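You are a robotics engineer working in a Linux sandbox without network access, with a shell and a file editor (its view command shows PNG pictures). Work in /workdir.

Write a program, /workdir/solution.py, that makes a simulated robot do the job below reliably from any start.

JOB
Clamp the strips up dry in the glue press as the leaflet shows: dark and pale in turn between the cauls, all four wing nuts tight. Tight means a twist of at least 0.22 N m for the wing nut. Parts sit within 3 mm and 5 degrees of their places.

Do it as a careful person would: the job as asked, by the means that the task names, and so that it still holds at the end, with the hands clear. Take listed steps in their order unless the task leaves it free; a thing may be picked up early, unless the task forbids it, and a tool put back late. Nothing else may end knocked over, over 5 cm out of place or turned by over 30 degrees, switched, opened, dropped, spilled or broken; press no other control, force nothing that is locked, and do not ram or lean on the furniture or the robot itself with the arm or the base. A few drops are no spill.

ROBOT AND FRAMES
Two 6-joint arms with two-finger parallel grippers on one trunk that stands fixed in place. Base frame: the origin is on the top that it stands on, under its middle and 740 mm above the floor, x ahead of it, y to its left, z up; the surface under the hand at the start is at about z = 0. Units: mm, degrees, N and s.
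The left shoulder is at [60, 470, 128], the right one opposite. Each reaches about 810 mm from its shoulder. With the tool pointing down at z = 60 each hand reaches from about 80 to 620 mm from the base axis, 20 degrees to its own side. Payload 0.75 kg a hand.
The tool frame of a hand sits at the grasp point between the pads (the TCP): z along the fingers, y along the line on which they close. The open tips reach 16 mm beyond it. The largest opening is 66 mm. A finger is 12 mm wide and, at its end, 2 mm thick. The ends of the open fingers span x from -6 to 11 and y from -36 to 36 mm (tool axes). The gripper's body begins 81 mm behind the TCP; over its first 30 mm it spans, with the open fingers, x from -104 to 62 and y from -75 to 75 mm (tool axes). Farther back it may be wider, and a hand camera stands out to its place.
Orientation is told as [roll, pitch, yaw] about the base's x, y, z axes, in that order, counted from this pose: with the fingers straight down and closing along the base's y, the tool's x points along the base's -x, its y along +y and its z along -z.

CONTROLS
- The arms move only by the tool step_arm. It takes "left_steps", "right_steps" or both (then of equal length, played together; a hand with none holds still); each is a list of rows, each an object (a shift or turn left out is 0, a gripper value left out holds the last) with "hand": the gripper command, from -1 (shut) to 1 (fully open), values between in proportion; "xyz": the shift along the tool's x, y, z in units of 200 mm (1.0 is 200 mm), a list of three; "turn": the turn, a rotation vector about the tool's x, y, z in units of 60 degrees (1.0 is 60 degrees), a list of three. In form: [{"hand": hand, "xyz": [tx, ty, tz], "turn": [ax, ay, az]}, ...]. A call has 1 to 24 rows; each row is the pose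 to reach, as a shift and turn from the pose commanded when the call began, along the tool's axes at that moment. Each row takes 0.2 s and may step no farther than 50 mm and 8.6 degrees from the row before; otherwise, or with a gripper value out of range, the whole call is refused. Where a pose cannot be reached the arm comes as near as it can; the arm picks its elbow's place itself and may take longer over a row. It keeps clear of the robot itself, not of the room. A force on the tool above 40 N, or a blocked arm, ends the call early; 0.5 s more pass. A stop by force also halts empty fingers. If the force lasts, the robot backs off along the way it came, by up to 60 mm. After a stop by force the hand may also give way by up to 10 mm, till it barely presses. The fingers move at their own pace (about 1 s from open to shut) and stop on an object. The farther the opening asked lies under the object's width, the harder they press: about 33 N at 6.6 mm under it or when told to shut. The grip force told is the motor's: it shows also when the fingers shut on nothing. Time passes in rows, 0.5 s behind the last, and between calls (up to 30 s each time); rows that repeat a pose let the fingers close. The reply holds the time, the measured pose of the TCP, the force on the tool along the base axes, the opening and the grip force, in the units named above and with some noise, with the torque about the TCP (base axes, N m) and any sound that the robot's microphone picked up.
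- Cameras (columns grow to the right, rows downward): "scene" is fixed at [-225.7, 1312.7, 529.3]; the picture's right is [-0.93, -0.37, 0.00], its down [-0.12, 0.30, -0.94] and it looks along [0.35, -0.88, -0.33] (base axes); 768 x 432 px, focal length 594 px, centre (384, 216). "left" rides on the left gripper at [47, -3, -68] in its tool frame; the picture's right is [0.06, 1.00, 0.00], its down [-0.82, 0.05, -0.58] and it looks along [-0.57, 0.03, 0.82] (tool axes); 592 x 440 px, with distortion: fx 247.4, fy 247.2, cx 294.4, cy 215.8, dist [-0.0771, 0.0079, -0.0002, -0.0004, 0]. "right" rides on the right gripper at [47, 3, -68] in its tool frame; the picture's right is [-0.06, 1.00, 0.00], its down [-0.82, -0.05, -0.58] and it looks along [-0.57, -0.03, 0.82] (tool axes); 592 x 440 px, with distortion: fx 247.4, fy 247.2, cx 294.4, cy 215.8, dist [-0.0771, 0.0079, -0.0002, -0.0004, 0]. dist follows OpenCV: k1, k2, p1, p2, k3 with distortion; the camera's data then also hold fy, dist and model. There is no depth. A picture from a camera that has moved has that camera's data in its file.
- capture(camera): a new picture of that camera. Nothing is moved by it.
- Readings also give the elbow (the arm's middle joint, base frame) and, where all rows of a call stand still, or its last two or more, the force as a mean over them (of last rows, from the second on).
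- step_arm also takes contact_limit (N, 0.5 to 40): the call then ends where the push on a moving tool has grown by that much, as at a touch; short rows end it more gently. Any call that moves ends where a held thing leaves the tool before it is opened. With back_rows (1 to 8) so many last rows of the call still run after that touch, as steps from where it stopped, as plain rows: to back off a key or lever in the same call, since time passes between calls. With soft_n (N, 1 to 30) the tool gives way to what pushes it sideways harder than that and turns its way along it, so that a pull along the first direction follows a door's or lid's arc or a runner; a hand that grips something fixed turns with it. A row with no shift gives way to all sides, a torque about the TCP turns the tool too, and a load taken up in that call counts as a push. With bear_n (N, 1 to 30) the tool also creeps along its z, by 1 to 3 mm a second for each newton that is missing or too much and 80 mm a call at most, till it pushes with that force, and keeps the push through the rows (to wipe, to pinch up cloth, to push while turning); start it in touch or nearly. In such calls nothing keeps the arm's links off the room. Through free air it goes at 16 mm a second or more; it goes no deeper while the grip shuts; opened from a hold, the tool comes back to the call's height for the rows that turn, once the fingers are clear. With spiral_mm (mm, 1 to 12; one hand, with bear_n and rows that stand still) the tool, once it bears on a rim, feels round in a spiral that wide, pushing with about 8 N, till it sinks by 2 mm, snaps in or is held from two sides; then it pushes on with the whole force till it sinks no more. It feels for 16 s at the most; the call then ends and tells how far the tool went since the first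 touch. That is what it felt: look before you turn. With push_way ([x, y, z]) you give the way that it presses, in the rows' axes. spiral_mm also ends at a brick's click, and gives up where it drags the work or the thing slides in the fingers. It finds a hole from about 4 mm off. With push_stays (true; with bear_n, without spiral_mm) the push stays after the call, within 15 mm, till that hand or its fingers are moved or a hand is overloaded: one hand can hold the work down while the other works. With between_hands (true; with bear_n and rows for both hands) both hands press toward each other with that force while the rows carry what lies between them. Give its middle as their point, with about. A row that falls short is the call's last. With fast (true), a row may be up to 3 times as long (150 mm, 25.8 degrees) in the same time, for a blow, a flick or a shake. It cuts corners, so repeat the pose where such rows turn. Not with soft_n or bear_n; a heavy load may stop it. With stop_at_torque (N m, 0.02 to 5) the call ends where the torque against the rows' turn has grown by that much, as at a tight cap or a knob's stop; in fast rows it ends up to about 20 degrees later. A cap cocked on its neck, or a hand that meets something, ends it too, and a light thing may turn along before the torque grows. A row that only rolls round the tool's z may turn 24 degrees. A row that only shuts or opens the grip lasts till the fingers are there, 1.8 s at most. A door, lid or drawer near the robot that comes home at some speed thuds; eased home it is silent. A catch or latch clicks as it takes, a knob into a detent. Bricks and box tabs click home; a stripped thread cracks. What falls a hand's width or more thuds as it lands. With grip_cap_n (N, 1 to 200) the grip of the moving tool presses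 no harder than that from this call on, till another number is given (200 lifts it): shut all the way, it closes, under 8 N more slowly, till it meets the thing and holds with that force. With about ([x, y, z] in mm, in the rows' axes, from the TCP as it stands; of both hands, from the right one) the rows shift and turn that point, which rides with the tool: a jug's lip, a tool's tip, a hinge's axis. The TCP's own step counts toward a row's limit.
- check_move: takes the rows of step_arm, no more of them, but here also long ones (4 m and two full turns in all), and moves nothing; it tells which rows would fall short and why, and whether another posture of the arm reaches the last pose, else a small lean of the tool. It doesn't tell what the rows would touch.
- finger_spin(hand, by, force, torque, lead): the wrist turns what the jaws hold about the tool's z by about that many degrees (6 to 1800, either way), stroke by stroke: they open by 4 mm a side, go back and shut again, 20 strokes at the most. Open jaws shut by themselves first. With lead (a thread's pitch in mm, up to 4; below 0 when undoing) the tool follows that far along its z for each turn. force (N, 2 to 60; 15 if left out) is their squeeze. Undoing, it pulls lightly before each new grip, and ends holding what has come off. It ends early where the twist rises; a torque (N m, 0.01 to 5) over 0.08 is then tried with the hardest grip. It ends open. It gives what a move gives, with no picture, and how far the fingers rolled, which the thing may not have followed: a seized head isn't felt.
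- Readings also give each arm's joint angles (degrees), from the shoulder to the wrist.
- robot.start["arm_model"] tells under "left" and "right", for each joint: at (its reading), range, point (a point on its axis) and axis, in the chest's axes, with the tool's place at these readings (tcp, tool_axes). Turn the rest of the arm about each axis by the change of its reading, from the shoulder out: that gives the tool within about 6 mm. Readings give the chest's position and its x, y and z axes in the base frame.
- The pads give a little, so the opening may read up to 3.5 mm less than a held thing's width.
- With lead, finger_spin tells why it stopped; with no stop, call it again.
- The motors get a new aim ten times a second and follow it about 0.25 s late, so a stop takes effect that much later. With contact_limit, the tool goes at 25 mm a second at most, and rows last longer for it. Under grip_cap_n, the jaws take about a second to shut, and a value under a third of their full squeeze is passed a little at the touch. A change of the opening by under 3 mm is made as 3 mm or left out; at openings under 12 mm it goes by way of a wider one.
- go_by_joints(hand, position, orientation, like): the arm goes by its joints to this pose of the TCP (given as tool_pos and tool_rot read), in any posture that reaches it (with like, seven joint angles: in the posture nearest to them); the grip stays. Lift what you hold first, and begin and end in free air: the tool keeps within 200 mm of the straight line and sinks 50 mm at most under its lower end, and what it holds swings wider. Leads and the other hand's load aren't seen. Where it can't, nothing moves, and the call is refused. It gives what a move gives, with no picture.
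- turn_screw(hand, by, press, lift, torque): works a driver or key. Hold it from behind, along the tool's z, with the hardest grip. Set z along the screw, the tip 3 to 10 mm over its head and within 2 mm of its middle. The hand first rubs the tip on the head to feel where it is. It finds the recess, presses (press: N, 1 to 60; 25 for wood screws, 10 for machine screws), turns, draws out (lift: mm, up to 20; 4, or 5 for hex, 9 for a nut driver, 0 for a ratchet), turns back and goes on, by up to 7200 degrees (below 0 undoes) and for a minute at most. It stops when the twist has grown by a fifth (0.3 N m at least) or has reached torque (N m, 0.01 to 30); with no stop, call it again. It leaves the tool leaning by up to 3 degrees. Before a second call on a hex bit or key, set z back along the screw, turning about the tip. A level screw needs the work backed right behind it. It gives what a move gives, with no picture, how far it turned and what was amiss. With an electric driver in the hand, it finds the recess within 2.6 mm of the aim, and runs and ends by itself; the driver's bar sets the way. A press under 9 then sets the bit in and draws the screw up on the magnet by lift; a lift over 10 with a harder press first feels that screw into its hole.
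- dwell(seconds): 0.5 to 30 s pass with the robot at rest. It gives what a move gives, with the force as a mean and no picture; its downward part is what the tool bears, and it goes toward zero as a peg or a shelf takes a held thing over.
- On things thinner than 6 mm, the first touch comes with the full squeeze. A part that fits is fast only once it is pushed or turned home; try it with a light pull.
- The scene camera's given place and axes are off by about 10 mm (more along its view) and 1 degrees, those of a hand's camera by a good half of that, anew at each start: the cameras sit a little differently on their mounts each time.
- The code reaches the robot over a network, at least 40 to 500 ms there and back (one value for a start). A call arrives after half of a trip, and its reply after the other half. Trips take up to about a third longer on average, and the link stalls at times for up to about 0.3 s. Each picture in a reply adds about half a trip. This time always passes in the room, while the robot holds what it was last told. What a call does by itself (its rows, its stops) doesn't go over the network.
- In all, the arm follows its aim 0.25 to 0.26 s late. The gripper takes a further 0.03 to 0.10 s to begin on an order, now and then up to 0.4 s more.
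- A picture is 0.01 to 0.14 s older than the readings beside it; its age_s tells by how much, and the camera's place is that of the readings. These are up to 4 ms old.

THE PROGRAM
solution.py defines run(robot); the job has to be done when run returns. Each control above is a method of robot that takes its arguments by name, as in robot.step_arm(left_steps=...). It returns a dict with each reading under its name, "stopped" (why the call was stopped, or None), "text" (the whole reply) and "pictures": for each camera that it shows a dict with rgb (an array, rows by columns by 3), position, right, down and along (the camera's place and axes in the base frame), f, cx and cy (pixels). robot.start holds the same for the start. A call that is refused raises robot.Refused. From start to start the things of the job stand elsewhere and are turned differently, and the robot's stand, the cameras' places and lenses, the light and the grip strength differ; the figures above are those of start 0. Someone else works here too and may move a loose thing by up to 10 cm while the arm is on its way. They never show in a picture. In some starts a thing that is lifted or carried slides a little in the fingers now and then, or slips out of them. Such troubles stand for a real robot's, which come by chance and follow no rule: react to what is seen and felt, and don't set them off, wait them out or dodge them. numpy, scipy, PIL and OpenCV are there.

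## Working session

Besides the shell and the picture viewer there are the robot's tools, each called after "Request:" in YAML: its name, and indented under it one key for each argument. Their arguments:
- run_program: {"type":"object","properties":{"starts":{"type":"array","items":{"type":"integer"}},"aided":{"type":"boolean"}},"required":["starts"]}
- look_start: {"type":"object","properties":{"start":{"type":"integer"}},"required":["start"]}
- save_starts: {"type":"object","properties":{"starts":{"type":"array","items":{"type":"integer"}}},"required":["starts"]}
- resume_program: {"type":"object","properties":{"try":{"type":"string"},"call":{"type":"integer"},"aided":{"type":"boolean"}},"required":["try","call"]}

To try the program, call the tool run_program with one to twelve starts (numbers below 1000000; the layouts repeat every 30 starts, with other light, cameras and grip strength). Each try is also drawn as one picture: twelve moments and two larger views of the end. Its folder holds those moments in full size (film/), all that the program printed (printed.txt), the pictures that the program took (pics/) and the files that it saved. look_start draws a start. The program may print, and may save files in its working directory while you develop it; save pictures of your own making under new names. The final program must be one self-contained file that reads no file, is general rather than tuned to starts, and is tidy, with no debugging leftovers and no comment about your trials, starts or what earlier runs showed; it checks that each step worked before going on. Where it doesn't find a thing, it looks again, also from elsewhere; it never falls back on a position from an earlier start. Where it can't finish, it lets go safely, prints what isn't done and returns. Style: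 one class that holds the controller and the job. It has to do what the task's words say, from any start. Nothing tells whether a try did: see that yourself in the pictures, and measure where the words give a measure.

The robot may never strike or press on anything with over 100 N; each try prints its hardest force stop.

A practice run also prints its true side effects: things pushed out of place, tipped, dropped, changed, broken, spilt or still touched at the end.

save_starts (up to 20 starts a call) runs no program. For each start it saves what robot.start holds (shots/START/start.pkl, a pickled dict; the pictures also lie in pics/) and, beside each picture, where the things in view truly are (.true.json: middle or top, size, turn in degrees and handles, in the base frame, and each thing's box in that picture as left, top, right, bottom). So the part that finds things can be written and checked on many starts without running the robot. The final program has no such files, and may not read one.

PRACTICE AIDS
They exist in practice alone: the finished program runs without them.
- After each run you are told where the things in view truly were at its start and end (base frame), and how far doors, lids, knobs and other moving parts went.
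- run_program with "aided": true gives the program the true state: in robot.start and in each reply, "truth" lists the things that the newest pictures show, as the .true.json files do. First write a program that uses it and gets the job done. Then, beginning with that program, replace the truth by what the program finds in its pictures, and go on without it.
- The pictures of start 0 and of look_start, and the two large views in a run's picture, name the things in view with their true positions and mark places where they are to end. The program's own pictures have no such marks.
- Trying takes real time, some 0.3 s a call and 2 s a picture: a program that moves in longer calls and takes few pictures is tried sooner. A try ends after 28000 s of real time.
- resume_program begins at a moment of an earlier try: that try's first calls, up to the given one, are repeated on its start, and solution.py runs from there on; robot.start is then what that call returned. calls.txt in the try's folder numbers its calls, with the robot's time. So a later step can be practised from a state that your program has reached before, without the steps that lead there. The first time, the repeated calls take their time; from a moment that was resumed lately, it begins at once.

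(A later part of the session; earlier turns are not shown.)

```bash
cd /workdir; cat src/p5_motion.py src/p6_plan.py
```

```text
    # -------------------------------------------------------------- motion

    def other(self, arm):
        return self.arms[arm is self.arms[0]]

    @staticmethod
    def reserve(arm, q):
        """How far joint readings are from their limits, the elbow from the side wall, or the hand from its own arm."""
        swing, shoulder = (q + arm.offset)[:2] * RAD
        elbow = arm.side * arm.base.pose[1, 3] - UPPER_ARM[2] * math.sin(shoulder) * math.sin(swing) + 50
        reserve = min((q - JOINT_LOW).min(), (JOINT_HIGH - q).min(), (arm.wall - elbow) / 2)
        if q[2] > 125:
            x, y, z = apply(joint_frames(arm.side, q)[-1], HAND_CORNERS).T
            reserve = min(reserve, (np.hypot(x, y) - np.interp(z, (55, 75), (122, 80))).min())
        return reserve

    def solve(self, arm, tool):
        """Joint readings at which the tool truly is at a pose (None if out of reach), and the stretch."""
        q, stretch = joint_angles(arm.side, inverse(arm.base.pose) @ tool @ inverse(arm.slack.pose))
        q = q - arm.offset
        return q if stretch < REACH and self.reserve(arm, q) > 0 else None, stretch

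    def joints_for(self, arm, tool):
        q = self.solve(arm, tool)[0]
        if q is None:
            raise NoWay("a pose is out of reach")
        return q

    def strain(self, arm, tool):
        """How awkward a pose is for an arm, more so if the present step has tried it; infinite without reserve."""
        q, stretch = self.solve(arm, tool)
        if q is None or stretch > REACH - 4 or self.reserve(arm, q) < 5:
            return math.inf
        return ((max(0, stretch - 560) / 22) ** 2 + (max(0, stretch - 582) / 5) ** 2 + (q[3] / 50) ** 2
                + (q[5] / 130) ** 2 + sum(6 * math.exp(-(size(q - tried) / 12) ** 2) for tried in arm.tried))

    def send(self, arm, commands, width=None, **options):
        """Play commanded joint angles, one set to a row; tell whether that was cut short."""
        for first in range(0, len(commands), 24):
            start, rows = inverse(joint_frames(arm.side, arm.command)[-1]), []
            for q in commands[first:first + 24]:
                step = start @ joint_frames(arm.side, q)[-1]
                rows.append({"xyz": (step[:3, 3] / 200).tolist(), "turn": (turn_between(np.eye(4), step) / 60).tolist()})
            if width is not None:
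                arm.asked, rows[0]["hand"] = width, 2 * min(width, OPEN) / OPEN - 1
            reply = self.robot.step_arm(**{arm.name + "_steps": rows}, **options)
            arm.command, arm.width, arm.reply = q, reply[arm.name + "_width"], reply
            self.note_joints(arm, self.read_joints(arm, self.read_tool(reply, arm.name)))
            if reply["stopped"] or "out of reach" in reply["text"]:
                # The robot has set its command anew; the next move in free air shows where to.
                arm.command, arm.trim, arm.adrift = arm.q, np.zeros((2, 6)), True
                return True
        return False

    @staticmethod
    def lead(arm, q):
        """How far the command has to be ahead of the joints, going the way they last went."""
        sag, friction = joint_lag(arm.side, q)
        return arm.way * friction - sag + np.where(arm.way > 0, *arm.trim)

    @staticmethod
    def paced(arm, commands, speed):
        """Rows along a string of commands that start and end gently; speed is in mm a row."""
        commands = np.array(commands)
        poses = [joint_frames(arm.side, q)[-1] for q in commands]
        effort = np.cumsum([0] + [max(size(b[:3, 3] - a[:3, 3]), 5.4 * size(turn_between(a, b)), 1e-3) / speed
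                                  for a, b in zip(poses, poses[1:])])
        for count in itertools.count(2):
            steps = np.minimum(1, np.minimum(np.arange(1, count + 1) / 2, np.arange(count, 0, -1) / 3))
            if steps.sum() >= effort[-1]:
                at = steps.cumsum() / steps.sum() * effort[-1]
                return list(np.array([np.interp(at, effort, joint) for joint in commands.T]).T)

    def follow(self, arm, legs, speed, width=None, free=True):
        """Take the joints through strings of readings; in free air, learn the lead from the result."""
        rows, last = [arm.command], arm.q
        for leg in legs:
            commands = [rows[-1]]
            for q in leg:
                way = np.where(np.abs(q - last) > 0.05, np.sign(q - last), arm.way)
                if (way != arm.way).any():
                    # Joints that turn back take up their friction before any of them moves on.
                    arm.way = way
                    commands.append(last + self.lead(arm, last))
                commands.append(q + self.lead(arm, q))
                last = q
            rows += self.paced(arm, commands, speed)
        if self.send(arm, rows[1:] + rows[-1:] * 2, width):
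            arm.tried.append(arm.q)
            raise Trouble(f"the {arm.name} arm was stopped")
        if free and arm.adrift:
            arm.command, arm.adrift = arm.command + arm.q - last, False
        elif free:
            share = np.where([arm.way > 0, arm.way < 0], 0.5, 0.3)
            arm.trim = np.clip(arm.trim + share * (last - arm.q), -1.5, 1.5)

    def straight(self, arm, start, end, spacing=10.0):
        count = int(max(size(end[:3, 3] - start[:3, 3]), 3 * size(turn_between(start, end))) / spacing) + 1
        return [self.joints_for(arm, blend(start, end, k / count)) for k in range(1, count + 1)]

    def glide(self, arm, tool, speed=15, width=None, free=True):
        """Move in a straight line."""
        self.follow(arm, [self.straight(arm, self.tool(arm), tool)], speed, width, free)

    def settle(self, arm, tool, tolerance, points=(PINCH,), tries=8):
        """Correct the pose till the given points of the hand are where they should be; height counts less."""
        for attempt in range(tries + 1):
            miss = max(size(each * (1, 1, 0.4)) for each in apply(self.tool(arm), points) - apply(tool, points))
            if miss < tolerance or attempt == tries:
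                return miss
            self.follow(arm, [[self.joints_for(arm, tool)]], 15)

    def set_fingers(self, arm, width):
        self.send(arm, [arm.command], width)

    def travel(self, arm, goal, width=None):
        """Go to a pose by a way that is clear of everything known."""
        if self.other(arm).at_work:
            self.park(self.other(arm))
        self.move_clear(arm, goal, width)
        arm.at_work = True

    def move_clear(self, arm, goal, width=None):
        if width is not None and width < arm.width - 3:
            self.set_fingers(arm, width)
        legs = self.route(arm, goal, max(arm.width, width or 0))
        arm.trim *= 0.4
        self.follow(arm, legs, 30 if self.held(arm) else 40, width)

    def park(self, arm):
        self.move_clear(arm, hand_pose((320, arm.side * 460, 280)))
        arm.at_work = False

    # ------------------------------------------------------------ planning

    def obstacles(self, arm=None, but=None):
        """Points on everything that an arm has to keep off."""
        bodies = [(self.where(thing), thing.shape) for thing in self.things if thing is not but and not thing.holder]
        bodies += [(frame((60, y, 0)), ARM_FOOT) for y in (470, -470)] + [(np.eye(4), MAST)]
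        if self.press and not self.named("leaflet"):
            bodies += [(shifted(self.press.pose, (260, y, 0)), LEAFLET) for y in (60, -60)]
        if arm:
            other = self.other(arm)
            bodies += [(self.tool(other) @ pose, shape) for pose, shape in hand_parts(other.width)]
        return np.vstack([apply(pose, shape.cloud) for pose, shape in bodies])

    def room(self, cloud, tool, width, load=None):
        """Clearance of the hand, and of what it holds, from a cloud, the table and the side walls."""
        parts = [(tool @ pose, shape) for pose, shape in hand_parts(width) + ([(load.pose, load.shape)] if load else [])]
        corners = np.vstack([apply(pose, shape.corners) for pose, shape in parts])
        floor, walls = corners[:, 2].min(), [arm.wall - (arm.side * corners[:, 1]).max() for arm in self.arms]
        return min(gap_to(cloud, parts), max(floor, min(3 * floor, 6)), *walls)

    def within_reach(self, arm, tool):
        """The pose drawn toward the shoulder till the arm reaches it with ease."""
        inward = unit((arm.base.pose[:3, 3] - apply(tool, (0, 0, -HAND_LENGTH))) * (1, 1, 0))
        for distance in range(0, 300, 5):
            if self.solve(arm, shifted(tool, distance * inward))[1] < REACH - 5:
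                return shifted(tool, distance * inward)
        return tool

    def route(self, arm, goal, width):
        """Legs that lead to a pose: away from the start, across, and in to the goal."""
        cloud, load, start = self.obstacles(arm), self.held(arm), self.tool(arm)
        ends = [(pose[:3, 3], self.room(cloud, pose, width, load)) for pose in (start, goal)]

        def clear(leg, limits, widening=0.0, least=-math.inf):
            for tool in (self.tool(arm, leg[k]) for k in self.random.permutation(len(leg))):
                needed = min(20, *(gap - 1.5 + widening * size(tool[:3, 3] - at) for at, gap in limits))
                if self.room(cloud, tool, width, load) < max(needed, least):
                    return False
            return True

        def ways_out(pose):
            yield 0, [self.joints_for(arm, pose)]
            ways = [(UP, 0), (-pose[:3, 2], 5)] + [(unit(turned(z=a)[:3, 0] + 2 * UP), 60) for a in range(0, 360, 90)]
            for (way, extra), distance in itertools.product(ways, (30, 60, 100, 150, 210)):
                try:
                    top = self.within_reach(arm, shifted(pose, distance * way))
                    yield distance + extra, [self.joints_for(arm, pose)] + self.straight(arm, pose, top)
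                except NoWay:
                    continue

        if ends[1][1] < 0:
            raise NoWay("the hand has no room")
        outs, ins, checked = list(ways_out(start)), list(ways_out(goal)), {}
        for (_, out), (_, back) in sorted(itertools.product(outs, ins), key=lambda pair: pair[0][0] + pair[1][0]):
            for leg, end in zip((out, back), ends):
                if id(leg) not in checked:
                    checked[id(leg)] = clear(leg[1:], [end])
            if checked[id(out)] and checked[id(back)]:
                swing = np.abs(back[-1] - out[-1]) @ (9, 8, 7, 3, 4, 2)
                across = list(np.linspace(out[-1], back[-1], int(swing / 18) + 2)[1:])
                if all(self.reserve(arm, q) > 0 for q in across) and clear(across, ends, 0.15, 0.5):
                    return [leg for leg in (out[1:], across, back[-2::-1]) if leg]
        raise NoWay("the arm has no clear way")

    def viewpoint(self, arm, target, distance, facing, slant, clearance=25):
        """The free pose nearest to the one asked from which the camera has target just ahead of the fingers."""
        cloud, options = self.obstacles(), []
        for swing, tip, back in itertools.product(range(-180, 180, 15), range(-10, 41, 10), (1, 1.25, 1.6)):
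            tool = hand_pose((0, 0, 0), facing + swing, slant + tip - 12)
            ray = apply(tool @ turned(y=-12), UP)
            tool = shifted(tool, target - back * distance * ray - apply(tool, arm.mount.pose[:3, 3]))
            if slant + tip <= 65:
                options.append(((swing / 30) ** 2 + (tip / 12) ** 2 + 8 * (back - 1) + self.strain(arm, tool) / 2, tool))
        for cost, tool in sorted(options, key=lambda option: option[0]):
            if cost < math.inf and self.room(cloud, tool, OPEN, self.held(arm)) >= clearance:
                return cost, tool
        return math.inf, None

    def peek(self, arm, target, distance, swing=0, slant=15, facing=None):
        """Go and look at a point; swing turns the camera from the arm's own direction."""
        target = np.array(target, float)
        if facing is None:
            facing = heading(target - arm.shoulder[:3, 3]) + arm.side * swing
        tool = self.viewpoint(arm, target, distance, facing, slant)[1]
        if tool is None:
            raise NoWay("there is no place to look from")
        self.travel(arm, tool, None if self.held(arm) else OPEN)
        return self.look(arm) if self.rack else self.snap(arm)

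    def nearest_arm(self, point):
        return min(self.arms, key=lambda arm: size(point[:2] - arm.shoulder[:2, 3]) - 40 * arm.at_work)

    def level(self, points):
        """Height of the highest bare surface under some points."""
        for fixture, half, top in ((self.press, (62, 125), PRESS_TOP), (self.rack, (50, 160), RACK_TOP)):
            if (np.abs(apply(inverse(fixture.pose), points)[..., :2]) < half).all(-1).any():
                return top
        return 0.0

    def plan(self, thing, grips, goals, arms=None):
        """The easiest arm, grip and goal for moving a thing, or None."""
        def room_above(tool, opening, heights):
            near, gap = cloud[np.abs(cloud[:, 1] - tool[1, 3]) < 230], math.inf
            for height in heights:
                gap = gap if gap < 1.2 else min(gap, self.room(near, shifted(tool, height * UP), opening))
            return gap

        def hidden(arm, grip, goal):
            pose = shifted(goal.pose, goal.rise / 2 * UP)
            eye = (pose @ grip @ arm.mount.pose)[:3, 3]
            return 1 - visible(eye, apply(pose, thing.shape.keys), [(self.press.pose, PRESS)]).mean()

        cloud, level, options = self.obstacles(but=thing), self.level(apply(thing.pose, thing.shape.corners)), []
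        for grip in grips:
            tool = thing.pose @ grip.tool
            lift = level + 1.6 - apply(tool, box((-1.3, 8.5), (-grip.opening / 2, grip.opening / 2), [FINGERTIP]))[:, 2].min()
            if tool[2, 2] > -0.5 or lift > grip.play:
                continue
            tool = shifted(tool, max(lift, 0) * UP)
            for arm in arms or self.arms:
                pick = Record(arm=arm, grip=inverse(thing.pose) @ tool, width=grip.width, opening=grip.opening, gap=None)
                cost = grip.cost + (self.strain(arm, tool) + self.strain(arm, shifted(tool, HOVER * UP))) / 2
                for goal in goals if cost < math.inf else ():
                    end = goal.pose @ pick.grip
                    if end[2, 2] < -0.5:
                        strain = (self.strain(arm, end) + self.strain(arm, shifted(end, goal.rise * UP))) / 2
                        options.append((cost + strain + goal.cost + 0.3 * self.other(arm).at_work, pick, goal))
        best = None
        for cost, pick, goal in sorted(options, key=lambda option: option[0]):
            if cost >= (best.cost if best else math.inf):
                break
            if pick.gap is None:
                pick.gap = room_above(thing.pose @ pick.grip, pick.opening, (0, 12, 28, HOVER))
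            for fall in np.arange(0, goal.spare + 1, 4) if pick.gap > 1.2 else ():
                gap = room_above(goal.pose @ pick.grip, pick.opening, np.linspace(fall, goal.rise, 4))
                total = (cost + fall / 10 + max(0, 5 - pick.gap) + max(0, 6 - gap) / 2
                         + 8 * hidden(pick.arm, pick.grip, goal))
                if gap > 1.2 and total < (best.cost if best else math.inf):
                    best = Record(**vars(pick), thing=thing, origin=thing.pose, goal=goal, fall=fall, cost=total)
                if gap > 6:
                    break
        return best
```

```bash
cd /workdir; cat src/p7_find.py
```

```text
    # ------------------------------------------------------- finding things

    def find_press(self):
        for (x, y), arm in itertools.product(((250, 0), (330, 80), (180, -80)), self.arms):
            view = self.peek(arm, (x, y + arm.side * 30, 0), 370, slant=20, facing=0)
            for pose in self.scan([view], PRESS, yawed(21, 3), (270, 0), (180, 280), 3, step=4):
                fit = self.confirm([view], stand_in(PRESS), pose, (6, 6, 12, 3, 3, 3))
                if fit.match > SURE and fit.count > 80:
                    self.press = self.new_thing("press", PRESS, frame(fit.pose[:3, 3] * (1, 1, 0),
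                                                (0, 0, heading(fit.pose[:, 0]))), flat(20, 4))
                    self.measure(view, self.press)
                    return [view]
        raise Trouble("the press was not found")

    def tour(self, arm):
        """Pictures of the press from all round, of the arm's side of the table, and of the fingers."""
        views, centre = [], apply(self.press.pose, (0, 0, PRESS_TOP))
        for distance, swing, slant in ((330, 50, 15), (290, -50, 15), (300, -125, 5), (290, 0, 40),
                                       (270, 135, 5), (270, 65, 30)):
            for view in self.pictures(arm, [(centre + (0, arm.side * 25, 0), distance, swing, slant)]):
                self.measure(view, self.press, SURE)
                views.append(view)
        views += self.pictures(arm, [(centre + (170, arm.side * 70, 0), 300, 30, 35)]) + self.sweep(arm, 0)
        self.travel(arm, hand_pose((380, arm.side * 440, 300), tilt=50))
        for width in (18, OPEN):
            self.set_fingers(arm, width)
            views.append(self.snap(arm))
            views[-1].fingers = True
        return views

    def sweep(self, arm, shift):
        """Pictures that cover the arm's side of the table, the first of them looking outward."""
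        inner = self.press.pose[1, 3] + arm.side * 220
        rows = np.linspace(arm.side * 430, inner, 2 + (arm.side * inner < 180))
        spots = [(350, arm.side * 560, 90 * arm.side, 25)] + [(330, y, -90 * arm.side, 10) for y in rows]
        spots += [(x, arm.side * 380, 0, 10) for x in (440, 240)]
        return self.pictures(arm, [((x + shift, y + shift, 0), 370, 0, slant, facing + shift)
                                   for x, y, facing, slant in spots])

    def find_wall(self, arm, views):
        """How far out the table is free on an arm's side."""
        foot = Record(edges=line((-200, 0, 0), (200, 0, 0), (0, -arm.side, 0)), planes=[], rounds=(),
                      centre=np.zeros(3), radius=200.0)
        outermost = max((arm.side * apply(thing.pose, thing.shape.corners)[:, 1]).max() for thing in self.things)
        nearest = max(outermost + 8, 570)
        for pose in self.scan(views, foot, yawed(3, 1), (370, arm.side * (nearest + 130)), (1, 130), 1, 0.4):
            return arm.side * pose[1, 3] - 8
        return nearest + 120

    def calibrate(self, views):
        """Work the arms' errors out anew from stored views, starting from the present estimate."""
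        now = [arm.q for arm in self.arms]
        for arm in self.arms:
            self.doubt_arm(arm)
        for thing in self.things:
            self.assume(thing, thing.pose, flat(8, 2))
        for view in views:
            self.note_joints(view.arm, view.q)
            if hasattr(view, "fingers"):
                fingers = Record(shape=finger_outline(view.width), slot=None, holder=view.arm, pose=np.eye(4),
                                 pivot=np.zeros(3))
                view.fingers = self.measure(view, fingers, SURE)
            else:
                for thing in self.things:
                    self.measure(view, thing, SURE)
        for arm, q in zip(self.arms, now):
            self.note_joints(arm, q)
            self.assume(arm.slack, np.eye(4), SLACK)
        for view in views:
            view.camera = self.tool(view.arm, view.q) @ view.arm.mount.pose

    def identify(self, views, thing, pose, spread, least):
        """The name of what the views show of this shape near a pose (None if nothing), and its fit."""
        fit = self.confirm(views, thing, pose, spread)
        colour = self.colour(fit.views, thing, fit.pose) if fit.match > least and fit.count > 35 else None
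        return None if colour is None else part_name(thing.shape, colour), fit

    def make_sure(self, fit, shape):
        """Identify a small part strictly, from closer by if it was only seen from afar."""
        point, views = apply(fit.pose, shape.centre), fit.views
        if fit.match < FAIR + 0.05 or min(size(view.camera[:3, 3] - point) for view in views) > 190:
            views = self.pictures(self.nearest_arm(point), [(point, 160, swing, 20) for swing in (-40, 50)]) or views
        return self.identify(views, stand_in(shape), fit.pose, LOOSE, FAIR)

    def spot(self, views, shape, centre, span, levels, spread):
        """Names and poses of the things of a shape in an area that are not known yet, the surest first."""
        def is_new(pose):
            return all(size(apply(pose, shape.centre) - point) > 20 for point in taken)

        taken = [apply(thing.pose, thing.shape.centre) for thing in self.things if not (thing.holder or thing.lost)]
        small, found = shape in SMALL_PARTS, []
        for level in levels:
            rests = [shifted(rest, level * UP) for rest in shape.rests]
            found += [self.identify(views, stand_in(shape), pose, spread, SEEN if small else SURE)
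                      for pose in self.scan(views, shape, rests, centre, span, 12, 0.1, 1.25 if small else 2.5)
                      if is_new(pose)]
        for name, fit in sorted(found, key=lambda each: -each[1].match):
            if name and is_new(fit.pose):
                name, fit = self.make_sure(fit, shape) if small else (name, fit)
                taken.append(apply(fit.pose, shape.centre))
                if name:
                    yield name, fit.pose

    def named(self, name):
        return [thing for thing in self.things if thing.name == name]

    def survey(self):
        """Calibrate both arms and find the press, the rack and the planks."""
        self.things, self.press, self.rack = [], None, None
        for arm in self.arms:
            self.park(arm)
        views = self.find_press()
        for arm in self.arms:
            views += self.tour(arm)
        self.calibrate(views)
        table = [view for view in views if not hasattr(view, "fingers")]
        if not all(any(getattr(view, "fingers", None) for view in views if view.arm is arm) for arm in self.arms):
            raise Trouble("the fingers were not seen")
        for shift in (40, -40, None):
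            behind = self.press.pose[:2, 3] + (205, 0)
            for pose in () if self.rack else self.scan(table, RACK, yawed(20, 2), behind, (100, 150), 1):
                fit = self.confirm(table, stand_in(RACK), pose, flat(3, 2))
                if fit.match > SEEN:
                    self.rack = self.new_thing("rack", RACK, fit.pose, flat(2, 1))
            for shape in (STRIP, BATTEN):
                for name, pose in self.spot(table, shape, *WHOLE_TABLE, [0], (2, 2, 1, 0.1, 0.1, 2)):
                    if len(self.named(name)) < PLANKS[name][1]:
                        pose[2, 3] = PLANKS[name][0].thickness / 2
                        self.new_thing(name, PLANKS[name][0], pose, flat(2, 1))
            if self.rack and all(len(self.named(name)) == count for name, (_, count) in PLANKS.items()):
                break
            if shift is None:
                raise Trouble("not all the parts were found")
            for arm in self.arms:
                more = self.sweep(arm, shift)
                more += self.pictures(arm, [(apply(self.press.pose, (130, shift, 0)), 300, shift, 25)])
                views, table = views + more, table + more
        self.calibrate(views)
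        for arm in self.arms:
            arm.wall = self.find_wall(arm, table)
        self.find_leaflet(table)
        self.add_small_parts()

    def find_leaflet(self, views):
        """The leaflet leans behind the rack; unless it is seen, the hands keep well away from there."""
        fit = max((self.confirm(views, stand_in(LEAFLET), self.rack.pose @ frame((80, y, 0)), (10, 30, 1, 0.1, 1, 2.5))
                   for y in (-60, 0, 60)), key=lambda fit: fit.match)
        if fit.match > SURE:
            self.new_thing("leaflet", LEAFLET, fit.pose, GRAIN)

    def add_small_parts(self):
        """Expect the pins and washers at their seats on the rack; each is looked for before it is taken."""
        for shape, seat in [(PIN, (0, y, 54)) for y in (140, -140)] + [(WASHER, (-28, y, 27.7)) for y in RACK_ROW]:
            self.new_thing(SMALL_PARTS[shape], shape, self.rack.pose @ frame(seat), flat(2, 0))

    def find_nuts(self):
        """Search for the wing nuts, which may stand or lie anywhere on the rack."""
        for y in RACK_ROW[len(self.named("wing nut")):]:
            self.new_thing("wing nut", NUT, self.rack.pose @ frame((22, y, RACK_TOP)), GRAIN).lost = True
        self.find_lost()

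    def pictures(self, arm, shots):
        """Views for those of the shots (arguments of peek) that the arm can get to."""
        views = []
        for shot in shots:
            with contextlib.suppress(NoWay):
                views.append(self.peek(arm, *shot))
        return views

    def searches(self, thing):
        """Ever wider sets of views for a lost thing, each with the middle, size and levels of its area."""
        point, small = thing.pose[:3, 3].copy(), thing.shape in SMALL_PARTS
        levels = (0, RACK_TOP + 3, PRESS_TOP) if small else (0, 10, 20)
        if small and self.level(point) == RACK_TOP:
            views = [view for arm in self.arms for view in self.pictures(arm, [
                (apply(self.rack.pose, (15, arm.side * y, 27)), 140, swing, 30) for y, swing in ((100, -30), (35, 30))])]
            yield views, self.rack.pose[:2, 3], (85, 185), [RACK_TOP]
            yield views, self.rack.pose[:2, 3], (120, 220), levels
        point[2] = min(point[2], 70 if self.level(point) == PRESS_TOP else 10)
        arm = self.nearest_arm(point)
        views = self.pictures(arm, [(point, 190 if small else 290, swing, 12) for swing in (60, 0, -60)])
        yield views, point, (130, 130), levels
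        for arm in self.arms if small else ():
            around = [point + 130 * turned(z=angle)[:3, 0] for angle in range(0, 360, 45)]
            views = views + self.pictures(arm, [(spot * (1, 1, 0), 230, 0, 10) for spot in around
                                                if arm.side * spot[1] > -150 and spot[0] > 80])
        if small:
            yield views, point, (280, 280), levels
        for shift in (30, -30):
            views = []
            for arm in self.arms:
                views += self.sweep(arm, shift)
                views += self.pictures(arm, [(apply(self.press.pose, (x, 0, 0)), 300, shift, 20) for x in (0, 130)])
            yield views, *(((340, 0), (260, 520)) if small else WHOLE_TABLE), levels

    def find_again(self, thing):
        """Search for a thing that is not where it was, and for others of its name that are lost."""
        def missing():
            return [each for each in self.named(thing.name) if each.lost]

        thing.lost = True
        for views, centre, span, levels in self.searches(thing):
            for each in missing() if views else ():
                self.follow_leads(views, each)
            for name, pose in self.spot(views, thing.shape, centre, span, levels, LOOSE) if views and missing() else ():
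                if name == thing.name:
                    found = min(missing(), key=lambda each: size(each.pose[:3, 3] - pose[:3, 3]))
                    found.placed = False
                    self.rest(found, pose)
                if not missing():
                    break
            if not thing.lost:
                return
        raise Trouble(f"a {thing.name} is lost")

    def follow_leads(self, views, thing):
        """See whether a lost thing is where it last was, where it was to go, or where it came from."""
        leads = [(thing.pose, thing.placed)]
        if thing.plan and not thing.placed:
            leads = [(thing.plan.goal.pose, thing.plan.goal.final), (thing.plan.origin, False)] + leads
        for pose, placed in leads:
            least = FAIR if thing.shape in SMALL_PARTS else SEEN if placed else SURE
            spins = yawed(90, 10) if thing.shape is NUT and lean(pose) < 45 else [np.eye(4)]
            name, fit = max((self.identify(views, stand_in(thing.shape, placed), pose @ spin, (1.5, 1.5, 2, 3, 3, 3), least)
                             for spin in spins), key=lambda each: each[1].match)
            if name == thing.name:
                thing.placed = placed
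                return self.rest(thing, fit.pose)
        return None

    def find_lost(self):
        for thing in self.things:
            if thing.lost:
                self.find_again(thing)
```

```bash
cd /workdir; cat src/p8_handle.py
```

```text
    # ------------------------------------------------------------ handling

    def rest(self, thing, pose, shift=3.0, turn=3.0):
        """Expect a thing to rest at about this pose."""
        thing.holder, thing.lost = None, False
        if thing.shape is PIN and lean(pose) < 45:
            pose = pose if pose[2, 2] > 0 else pose @ turned(x=180)
            self.assume(thing, pose, (0.4, 0.4, 1, turn, turn, 0), (0, 0, -40))
        else:
            self.assume(thing, pose, (shift, shift, 0.3, 0.5, 0.5, turn * (thing.shape is not WASHER)), thing.shape.centre)
        if thing.shape is NUT and lean(pose) > 45:
            # A nut on its side rolls on its hub till a wing touches.
            roll = 15 * np.r_[9 * RAD * np.cross(pose[:3, 2], UP), pose[:3, 2]]
            self.cov[thing.slot, thing.slot] += np.outer(roll, roll)

    def free_around(self, cloud, shape, pose):
        """Clearance of a thing on the table from a cloud and the side walls."""
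        corners = apply(pose, shape.corners)
        return min(gap_to(cloud, [(pose, shape)], 45), *(arm.wall - (arm.side * corners[:, 1]).max() for arm in self.arms))

    def table_goals(self, shape, attitudes):
        """Goals for a small part on the barest spot of each arm's side; attitudes are (pose, yaws, cost)."""
        cloud, goals = self.obstacles(), []
        for arm in self.arms:
            spots = [(350 + x, arm.side * (400 + y), 0) for x in range(-120, 121, 30) for y in range(-210, 121, 30)]
            spot = max(spots, key=lambda spot: self.free_around(cloud, shape, frame(spot))
                       - math.hypot(spot[0] - 350, abs(spot[1]) - 400) / 30)
            goals += [make_goal(shifted(pose, spot), 35, 0, cost, False)
                      for attitude, yaws, cost in attitudes for pose in resting(shape, attitude, yaws)]
        return goals

    def make_room(self, plank, grips, goals):
        """Slide a plank, with the fingertips on its top, to where it can be taken; tell whether there is a way."""
        cloud, start, shifts = self.obstacles(but=plank), plank.pose, []
        least = min(self.free_around(cloud, plank.shape, start), 8) - 1
        for angle in range(0, 360, 30):
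            for distance in range(15, 91, 15):
                shift = distance * turned(z=angle)[:3, 0]
                gap = self.free_around(cloud, plank.shape, shifted(start, shift))
                if gap < least:
                    break
                shifts.append((distance / 10 - gap / 3, shift))
        best, lowest = None, math.inf
        for cost, shift in sorted(shifts, key=lambda option: option[0]):
            plank.pose = shifted(start, shift)
            then = cost < lowest and self.plan(plank, grips, goals)
            plank.pose = start
            if then and then.gap > 3 and cost + then.cost < lowest:
                plan = self.plan(plank, touch_grips(plank.shape), [make_goal(shifted(start, shift), 30)])
                if plan:
                    best, lowest = plan, cost + then.cost
        if best and self.approach(best):
            self.slide(best)
        return bool(best)

    def slide(self, plan):
        arm, plank = plan.arm, plan.thing
        tool, shift = shifted(plank.pose @ plan.grip, 4 * UP), plan.goal.pose[:3, 3] - plank.pose[:3, 3]
        self.glide(arm, tool, 8)
        path = self.straight(arm, tool, shifted(tool, shift), 6.5)
        commands = [arm.command] * 6 + [arm.command + q - arm.q for q in path + path[-1:]]
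        self.send(arm, commands, bear_n=8, push_way=(-tool[2, :3]).tolist())
        arm.adrift = True
        self.rise(arm, HOVER)
        self.rest(plank, shifted(plank.pose, 0.7 * shift), 0.4 * size(shift), 6)
        if not self.measure(self.look(arm), plank):
            self.find_again(plank)

    def rise(self, arm, height):
        self.glide(arm, self.within_reach(arm, shifted(self.tool(arm), height * UP)), 12)

    def approach(self, plan):
        """Bring the open hand over a thing; tell whether the thing is still as planned."""
        thing, expected = plan.thing, plan.thing.pose
        self.travel(plan.arm, shifted(expected @ plan.grip, HOVER * UP), plan.opening)
        self.rest(thing, expected)
        if not self.measure(self.look(plan.arm), thing):
            self.find_again(thing)
            return False
        return size(thing.pose[:3, 3] - expected[:3, 3]) < 5 and size(turn_between(expected, thing.pose)) < 6

    def choose(self, name, point, ways):
        """Plan for the thing of a name that is nearest to a point and can be taken; None after making room for one."""
        things = sorted((thing for thing in self.named(name) if not thing.placed),
                        key=lambda thing: size(thing.pose[:3, 3] - point) + 10 * lean(thing.pose))
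        tight = None
        for thing in things:
            plan = self.plan(thing, *ways(thing))
            if plan and (plan.gap > 2.5 or name not in PLANKS):
                return plan
            tight = tight or plan
        if name in PLANKS and any(self.make_room(thing, *ways(thing)) for thing in things):
            return None
        if tight is None:
            raise Trouble(f"there is no way to take a {name}")
        return tight

    def fetch(self, name, point, ways):
        """Pick up a thing of a name for its place at a point; ways(thing) gives the grips and the goals."""
        for _ in range(10):
            plan = self.choose(name, point, ways)
            if plan and self.approach(plan):
                self.pick(plan)
                if plan.goal.final:
                    return plan
                self.put_down(plan)
        raise Trouble(f"the hand did not get a {name}")

    @staticmethod
    def pick_pose(plan):
        """The planned tool pose, shifted and turned about the vertical as its thing has been since."""
        planned, now = plan.origin @ plan.grip, plan.thing.pose @ plan.grip
        twist = np.r_[apply(now, PINCH) - apply(planned, PINCH), 0, 0, turn_between(planned, now)[2]]
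        return twisted(planned, twist, apply(planned, PINCH))

    def pick(self, plan):
        arm, thing = plan.arm, plan.thing
        arm.tried += [self.joints_for(arm, pose @ plan.grip) for pose in (plan.origin, plan.goal.pose)]
        self.glide(arm, shifted(self.pick_pose(plan), 20 * UP), width=plan.opening)
        if not self.measure(self.look(arm), thing):
            thing.lost = True
            raise Trouble(f"the {thing.name} is not where it was")
        tool = self.pick_pose(plan)
        self.settle(arm, shifted(tool, 16 * UP), 1.2, tries=2)
        self.glide(arm, shifted(tool, 3 * UP), 8)
        self.glide(arm, tool, 8)
        self.settle(arm, tool, 0.8, tries=3)
        if thing.shape is WASHER and thing.pose[2, 3] - self.level(tool[:3, 3]) < 4:
            # A washer that lies flat is only caught with the fingertips right down.
            self.glide(arm, shifted(tool, -2 * UP), 4, free=False)
        self.set_fingers(arm, 0)
        if not -4.5 < arm.width - plan.width < 2.5:
            self.set_fingers(arm, plan.opening)
            thing.lost = True
            raise Trouble(f"the fingers missed the {thing.name}")
        plan.origin, pose = thing.pose, inverse(self.tool(arm)) @ thing.pose
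        thing.holder, thing.plan = arm, plan
        self.assume(thing, pose, (0.8, 1, 0.8, 1.5, 1.5, 1.5), apply(inverse(pose), PINCH))
        self.rise(arm, 35)
        self.check_hold(thing)

    def check_hold(self, thing):
        """Feel that a thing is still in the fingers, and see how it sits there unless it is hidden."""
        if thing.holder.width < thing.plan.width - 6:
            raise Trouble(f"the {thing.name} has slipped out of the fingers")
        view = self.look(thing.holder)
        if (len(self.marks(view, thing, self.where(thing), np.zeros(3)).points) > 25
                and not self.measure(view, thing, FAINT, SLIPS)):
            raise Trouble(f"the {thing.name} is not seen in the fingers")

    def present(self, thing, pose, tolerance):
        """Bring a held thing exactly to a pose in free air."""
        tool = pose @ inverse(thing.pose)
        self.glide(thing.holder, tool, 10)
        self.settle(thing.holder, tool, tolerance, apply(thing.pose, thing.shape.keys))

    def lower(self, thing, pose, speed=6):
        self.glide(thing.holder, pose @ inverse(thing.pose), speed, free=False)

    def let_go(self, plan, pose, rise=25):
        self.set_fingers(plan.arm, plan.opening)
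        self.rest(plan.thing, pose)
        self.rise(plan.arm, rise)

    def put_down(self, plan):
        """Set a held thing down on the table or the rack, and see how it has come to rest."""
        arm, thing, pose = plan.arm, plan.thing, plan.goal.pose
        tool, level = pose @ plan.grip, self.level(pose[:3, 3])
        self.travel(arm, shifted(tool, plan.goal.rise * UP))
        self.measure(self.look(arm), thing, FAINT, SLIPS)
        tool = shifted(tool, max(level - apply(tool @ thing.pose, thing.shape.corners)[:, 2].min(), -1.5) * UP)
        self.glide(arm, shifted(tool, 8 * UP), 10)
        self.settle(arm, shifted(tool, 8 * UP), 1.5, tries=2)
        self.glide(arm, shifted(tool, -0.5 * UP), 5, free=False)
        self.set_fingers(arm, plan.opening)
        self.rest(thing, pose)
        if thing.shape is NUT and lean(pose) < 45:
            self.rest(thing, frame((*pose[:2, 3], level), (0, 0, heading(pose[:, 0]))), 4, 8)
        self.glide(arm, self.tool(arm) @ frame((0, 0, -22)), 6)
        self.rise(arm, 20)
        if not self.measure(self.look(arm), thing, FAIR):
            self.find_again(thing)

    def lay_aside(self, thing):
        """Empty the hand: a plank goes back to where it lay, or else onto the bare table like the small parts."""
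        plan, cloud = thing.plan, self.obstacles()
        goals = [make_goal(plan.origin, HOVER, cost=-5, final=False)] * (thing.name in PLANKS)
        goals += self.table_goals(thing.shape, [(plan.origin, range(0, 360, 15), 0)])
        options = []
        for goal, (grip, cost) in itertools.product(goals, ((inverse(thing.pose), 0), (plan.grip, 20))):
            low, high = goal.pose @ grip, shifted(goal.pose @ grip, goal.rise * UP)
            cost += goal.cost + self.strain(plan.arm, low) + self.strain(plan.arm, high)
            if cost < math.inf:
                gap = min(self.room(cloud, low, plan.opening), self.room(cloud, high, plan.opening, thing))
                options.append((cost + 10 * max(0, 1 - gap), goal, grip))
        if not options:
            raise NoWay(f"there is no place for the {thing.name}")
        _, plan.goal, plan.grip = min(options, key=lambda option: option[0])
        self.put_down(plan)

    def poke(self, thing, entry, enough):
        """Lower a held thing gently from just above its entry pose; tell whether it sinks far enough."""
        self.present(thing, shifted(entry, 3 * UP), 0.8)
        for push in np.arange(5, enough + 12, 3.3):
            self.lower(thing, shifted(entry, -push * UP), 4)
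            self.check_hold(thing)
            sunk = apply(entry, thing.shape.keys) - apply(self.where(thing), thing.shape.keys)
            depth, centred = sunk[:, 2].min(), size(sunk[:, :2].mean(0)) < 3
            if depth > enough:
                return centred
            if push > 8 and (depth < push / 5 or not centred):
                break
        return False

    def thread(self, thing, entries, enough=3.3):
        """Start a held thing onto its posts or into its hole; entries() are its poses as it just meets them."""
        arm = thing.holder
        for _ in range(6):
            self.travel(arm, self.within_reach(arm, shifted(entries()[0], 20 * UP) @ inverse(thing.pose)))
            self.check_hold(thing)
            self.present(thing, shifted(entries()[0], 7 * UP), 1.5)
            self.check_hold(thing)
            if all(self.poke(thing, entry, enough) for entry in entries()):
                return
            self.rise(arm, 20)
            if thing.name in LAYERS:
                with contextlib.suppress(NoWay):
                    self.inspect()
        raise Trouble(f"the {thing.name} does not go in")
```

```bash
cd /workdir; cat src/p9_job.py; cat dev/build.py
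```

```text
    # --------------------------------------------------------------- steps

    def at_seat(self, name, seat):
        """The placed thing of this name that is at a seat, or None."""
        for thing in self.named(name):
            offset = np.abs(thing.pose[:3, 3] - (self.press.pose @ seat)[:3, 3])
            if thing.placed and (offset < (15, 15, 15 if name not in LAYERS else 9)).all():
                return thing
        return None

    def bring(self, name, seat, spins, grips, depth, spare=0.0, entries=None, enough=3.3):
        """Fetch a thing and start it on its way down to a seat on the press, which lies depth below the entry."""
        goals = [make_goal(self.press.pose @ seat @ spin, depth + 22, spare) for spin in spins]
        plan = self.fetch(name, goals[0].pose[:3, 3], lambda thing: grips(thing, goals))
        seat = inverse(self.press.pose) @ plan.goal.pose
        self.thread(plan.thing, lambda: entries(plan) if entries else [shifted(self.press.pose @ seat, depth * UP)], enough)
        return plan, self.press.pose @ seat

    def leave(self, plan, pose, height, rise=25):
        """Lower a threaded thing to a height over its seat, and let it go."""
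        self.lower(plan.thing, shifted(pose, height * UP), 8)
        self.let_go(plan, pose, rise)
        plan.thing.placed = True

    def check_seat(self, view, thing, spread):
        """See that a thing is where it was left; otherwise it counts as lost."""
        self.assume(thing, thing.pose, spread, thing.pivot)
        if not self.measure(view, thing):
            thing.lost = True
            raise Trouble(f"the {thing.name} is not seen in its place")

    def inspect(self):
        """Look down on the press, and see how the top plank lies and how the pins stand in it."""
        centre = apply(self.press.pose, (0, 0, 100))
        arm = next((arm for arm in self.arms if self.held(arm)), self.nearest_arm(centre))
        view = self.peek(arm, centre, 170, slant=10, facing=0)
        planks = [thing for thing in self.things if thing.placed and thing.name in LAYERS]
        top = max(planks, key=lambda plank: plank.pose[2, 3], default=None)
        guided = top and self.measure(view, top) and top.pose[2, 3] > PRESS_TOP + 20
        for pin in self.named("guide pin"):
            if pin.placed:
                foot = min(apply(self.press.pose, [(*hole, PIN_TOP - 91) for hole in PIN_HOLES]),
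                           key=lambda foot: size(foot - pin.pose[:3, 3]))
                way, play = pin.pose[:3, 2], 1.5
                if guided:
                    way = min(apply(top.pose, top.shape.keys * (1, 1, 0)) - foot, key=size)
                    play = min(play, 0.5 / size(way) / RAD)
                pose = frame(foot, np.cross(UP, unit(way)) / RAD) @ frame((0, 0, 40))
                self.assume(pin, pose, (0.3, 0.3, 0.15, play, play, 0), (0, 0, -40))
                self.measure(view, pin)
        return view

    def set_pin(self, hole):
        seat = frame((*hole, PIN_TOP - 51))
        if not self.at_seat("guide pin", seat):
            spins = [turned(x=end) @ turned(z=spin) for end in (0, 180) for spin in range(0, 360, 15)]
            plan, pose = self.bring("guide pin", seat, spins, lambda pin, goals: (pin_grips(), goals), HOLE_DEPTH,
                                    enough=7)
            self.leave(plan, pose, -2, 35)
        pin = self.at_seat("guide pin", seat)
        self.check_seat(self.inspect(), pin, (0.4, 0.4, 1, 1.5, 1.5, 0))

    def pin_entries(self, plan):
        """A plank's poses as it meets the pins: both at once, or one after the other if they splay."""
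        keys = plan.thing.shape.keys
        tops = sorted((np.r_[apply(pin.pose, (0, 0, 51))[:2], PIN_TOP] for pin in self.named("guide pin")),
                      key=lambda top: -top @ plan.goal.pose[:3, 0])
        level = turned(z=heading(tops[0] - tops[1]))
        if abs(size(tops[0] - tops[1]) - size(keys[0] - keys[1])) < 1.5 or PIN_TOP - plan.goal.pose[2, 3] < 20:
            return [shifted(level, np.mean(tops - apply(level, keys), 0))]
        slanted = [level @ turned(y=slant) for slant in (3.5, 2.5)]
        return [shifted(pose, top - apply(pose, key)) for pose, top, key in zip(slanted, tops, keys)]

    def stack(self, name, level):
        shape = PLANKS[name][0]
        seat = frame((0, 0, level + shape.thickness / 2), (0, 0, 90))
        if not self.at_seat(name, seat):
            plan, pose = self.bring(name, seat, (turned(), turned(z=180)), lambda plank, goals: (plank_grips(shape), goals),
                                    PIN_TOP - level, min(32, PIN_TOP - level - 8), self.pin_entries)
            self.leave(plan, pose, plan.fall - 1)
        plank = self.at_seat(name, seat)
        self.check_seat(self.inspect(), plank, (1, 1, 2, 1, 1, 0.5))
        self.rest(plank, frame((*plank.pose[:2, 3], seat[2, 3]), (0, 0, heading(plank.pose[:, 0]))), 1, 0.5)

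    def lay_batten(self, y):
        seat = frame((0, y, STACK_TOP + BATTEN.thickness / 2))
        if not self.at_seat("cross batten", seat):
            plan, pose = self.bring("cross batten", seat, (turned(), turned(z=180)),
                                    lambda batten, goals: (plank_grips(BATTEN), goals), STUD_TOP - STACK_TOP, 12)
            self.leave(plan, pose, plan.fall - 1)
        batten = self.at_seat("cross batten", seat)
        arm = self.nearest_arm(batten.pose[:3, 3])
        self.check_seat(self.peek(arm, batten.pose[:3, 3], 150, facing=-90 * arm.side), batten, (1, 1, 2, 1, 1, 1))
        self.rest(batten, self.press.pose @ seat, 1, 1)

    def set_washer(self, stud):
        seat = frame((*stud, (BATTEN_TOP + WASHER_TOP) / 2))
        if not self.at_seat("washer", seat):
            plan, pose = self.bring("washer", seat, yawed(180, 15), lambda washer, goals: (washer_grips(), goals),
                                    STUD_TOP - BATTEN_TOP)
            self.leave(plan, pose, 2)
            self.check_seat(self.look(plan.arm), plan.thing, (0.5, 0.5, 2, 1, 1, 0))
        self.rest(self.at_seat("washer", seat), self.press.pose @ seat, 0.5)

    def nut_ways(self, nut, goals):
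        """A nut that stands goes to its stud; one that lies is first stood up, or else taken to the bare table."""
        tipped = math.acos(min(1.0, nut.pose[2, 2])) / RAD
        if tipped < 45:
            return nut_grips(), goals
        lying = turned(z=-heading(nut.pose[:, 2])) @ shifted(nut.pose, -nut.pose[:3, 3])
        goals = self.table_goals(NUT, [(turned(y=short - tipped) @ lying, range(0, 360, 20), cost)
                                       for short, cost in ((0, 0), (12, 1), (24, 2), (ASLANT, 4), (80, 30))])
        # Past the ends of the rack the hand can lean far enough to set down a nut that it holds by the hub.
        for x, side in itertools.product((-28, 22), (1, -1)):
            spot = self.rack.pose @ frame((x, side * 133, RACK_TOP), (0, 0, -90 * side))
            if all(size(other.pose[:3, 3] - spot[:3, 3]) > 55 for other in self.named("wing nut") if other is not nut):
                goals += [make_goal(spot @ pose, 35, 0, 2 * math.cos(spin * RAD) ** 2, False) for spin in range(0, 360, 15)
                          for pose in resting(NUT, turned(y=ASLANT) @ turned(z=spin), range(-60, 61, 15))]
        return lying_grips(inverse(lying)), goals

    def set_nut(self, stud):
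        """Put a nut on a stud and run it down to just over its washer."""
        seat = frame((*stud, STUD_TOP - 4.5))
        if not self.at_seat("wing nut", seat):
            plan, pose = self.bring("wing nut", seat, yawed(180, 15), self.nut_ways, 4.5, enough=2.6)
            self.leave(plan, pose, -1)
        nut = self.at_seat("wing nut", seat)
        nut.stud, nut.drags = stud, []
        nut.arm = min(self.arms, key=lambda arm: self.solve(arm, hand_pose(nut.pose[:3, 3]))[1])
        self.assume(nut, nut.pose, (0.5, 0.5, 1.5, 2, 2, 5))
        for _ in range(20):
            self.reach_nut(nut)
            to_go = (nut.pose[2, 3] - WASHER_TOP - 0.7) / PITCH * 360
            if to_go < 60 and nut.drags:
                return self.rise(nut.arm, 35)
            self.spin(nut, np.clip(to_go, 30, 180))
        raise Trouble("the wing nut does not run down")

    def reach_nut(self, nut, behind=0):
        """Set the open fingers round a nut on its stud, so far behind its wing tips, with the wrist wound back."""
        def grip():
            centre = np.r_[nut.pose[:2, 3], nut.pose[2, 3] + 19]
            poses = [hand_pose(centre, heading(nut.pose[:, 0]) + behind + facing) for facing in (90, 270)]
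            return min(poses, key=lambda pose: abs(joint_angles(arm.side, inverse(arm.base.pose) @ pose)[0][5]
                                                   - arm.offset[5] - arm.side * 70))

        arm = nut.arm
        if size(self.tool(arm)[:3, 3] - grip()[:3, 3]) < 4:
            self.roll(arm, arm.side * (arm.q[5] - self.joints_for(arm, grip())[5]), 22)
        else:
            self.travel(arm, grip(), WING_SPAN + 12)
        view = self.look(arm)
        self.measure(view, self.at_seat("washer", frame((*nut.stud, WASHER_TOP))))
        if self.trial(view, nut).match < SURE:
            # The fingers may have come off the wings in the last stroke.
            upright = self.press.pose @ frame((*nut.stud, min(nut.pose[2, 3], STUD_TOP - 4.5)))
            poses = [nut.pose] + [upright @ spin for spin in yawed(90, 15)]
            nut.pose = max((self.confirm([view], nut, pose, (0.5, 0.5, 1, 1, 1, 6)) for pose in poses),
                           key=lambda fit: fit.match).pose
        if not self.measure(view, nut, SEEN, [(0.5, 0.5, 2, 3, 3, 20)]):
            nut.lost = True
            raise Trouble("the wing nut is not seen on its stud")
        self.settle(arm, grip(), 1.3, [np.zeros(3), (0, 15, 0)])

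    def take_hold(self, nut, width):
        """Shut the fingers on a nut; return how far the wrist can turn it, which is 0 after a miss."""
        self.set_fingers(nut.arm, 0)
        return nut.arm.side * nut.arm.q[5] + 162 if -5 < nut.arm.width - width < 3 else 0

    def end_stroke(self, nut, went):
        self.set_fingers(nut.arm, WING_SPAN + 12)
        nut.pose = shifted(nut.pose @ turned(z=-went), -went / 360 * PITCH * UP)
        self.doubt(nut, (0.15, 0.15, 0.3, 0.7, 0.7, 6))

    def roll(self, arm, angle, pace, **options):
        """Turn the wrist clockwise, by pace a row; return the twist against that, infinite after a stop."""
        arm.way[5] = -arm.side * np.sign(angle)
        angles = [*np.linspace(0, angle, int(abs(angle) / pace) + 2)[1:], angle]
        stopped = self.send(arm, [arm.command - arm.side * each * np.eye(6)[5] for each in angles], **options)
        return math.inf if stopped else arm.reply[arm.name + "_ft_torque"][2]

    def spin(self, nut, angle):
        """A quick stroke by the wing tips; tell whether the nut ran freely, with only the wrist's drag felt."""
        arm, angle, twist = nut.arm, min(angle, self.take_hold(nut, WING_SPAN)), math.inf
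        start = arm.q[5]
        if angle > 0:
            twist = self.roll(arm, angle, 20 if nut.pose[2, 3] > WASHER_TOP + 0.5 else 7.9, stop_at_torque=0.22)
        self.end_stroke(nut, arm.side * (start - arm.q[5]))
        free = twist < np.median(nut.drags or [0.3]) + 0.25
        nut.drags += [twist] * bool(free)
        return free

    def creep(self, nut):
        """A slow stroke by the hub, where the fingers wedge against the wings; tell whether the nut was tight."""
        self.reach_nut(nut, 70)
        most, drag, twist, went = min(130, self.take_hold(nut, HUB)), np.median(nut.drags), 0.0, 0.0
        while went < most and twist < TIGHT:
            step = np.clip((TIGHT + 0.02 - twist) / TWIST_PER_DEGREE, 1.5, 5)
            twist, went = self.roll(nut.arm, step, 9) - drag, went + step
        self.end_stroke(nut, max(0, went - 15))
        return TIGHT <= twist < math.inf and went < 40

    def tighten(self):
        """Draw the nuts down in turn, so that the battens stay level, till a whole round finds all of them tight."""
        nuts = [self.at_seat("wing nut", frame((*stud, WASHER_TOP))) for stud in STUDS]
        for stud, nut in zip(STUDS, nuts):
            if nut is None:
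                self.set_nut(stud)
                return self.tighten()
        for loose in (nuts[:2], nuts[2:]):
            for nut in loose * 6:
                if nut in loose:
                    self.reach_nut(nut)
                    loose = loose if self.spin(nut, 180) else [each for each in loose if each is not nut]
        firm = 0
        for nut in nuts * 15:
            firm = firm + 1 if self.creep(nut) else 0
            if firm == len(nuts):
                return None
        raise Trouble("the wing nuts do not get tight")

    def empty_hands(self):
        """Lay aside what the hands still hold, note what they have lost, and raise them."""
        for arm in self.arms:
            thing = self.held(arm)
            if thing:
                self.send(arm, [arm.command] * 5)
                if arm.width < thing.plan.width - 6:
                    thing.pose, thing.holder, thing.lost = self.where(thing), None, True
            if arm.at_work:
                self.set_fingers(arm, arm.asked if self.held(arm) else min(OPEN, max(arm.asked, arm.width + 8)))
                with contextlib.suppress(NoWay):
                    self.rise(arm, 30)
            if self.held(arm):
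                self.lay_aside(thing)

    def recover(self):
        self.empty_hands()
        self.find_lost()

    def persist(self, step, *arguments):
        """Do a step; after a mishap, put things right and do it again."""
        for arm in self.arms:
            arm.tried = []
        for attempt in range(6):
            try:
                if attempt:
                    self.recover()
                return step(*arguments)
            except Trouble as trouble:
                if attempt == 5:
                    raise
                print(f"Trying again, as {trouble}.")

    def steps(self):
        """The job in the leaflet's order: words, method and arguments."""
        yield "finding the parts", self.survey
        for hole in PIN_HOLES:
            yield "guide pins", self.set_pin, hole
        level = PRESS_TOP
        for name in LAYERS:
            yield "stack of cauls and strips", self.stack, name, level
            level += PLANKS[name][0].thickness
        for y in (64, -64):
            yield "cross battens", self.lay_batten, y
        yield "washers", self.find_nuts
        for stud in STUDS:
            yield "washers", self.set_washer, stud
        for stud in STUDS:
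            yield "wing nuts", self.set_nut, stud
        yield "tightening", self.tighten

    def work(self):
        steps = list(self.steps())
        try:
            while steps:
                self.persist(*steps[0][1:])
                steps.pop(0)
            print("Done: the strips are clamped up and all four wing nuts are tight.")
        except (Trouble, self.robot.Refused) as trouble:
            print(f"Not done, as {trouble}: {', '.join(dict.fromkeys(step[0] for step in steps))}.")
            for _ in range(3):
                with contextlib.suppress(Trouble, self.robot.Refused):
                    self.empty_hands()
                    break
        for arm in self.arms:
            with contextlib.suppress(Trouble, self.robot.Refused):
                self.park(arm)


def run(robot):
    GluePress(robot).work()
import glob,sys
src=''.join(open(f).read() for f in sorted(glob.glob('/workdir/src/p*.py')))
open('/workdir/job.py','w').write(src)
if len(sys.argv)>1 and sys.argv[1]=='final': open('/workdir/solution.py','w').write(src)
elif len(sys.argv)>1: open('/workdir/solution.py','w').write(src+'\n\nDEV=%r\n'%dict(a.split('=') for a in sys.argv[2:])+open('/workdir/dev/hooks.py').read())
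```

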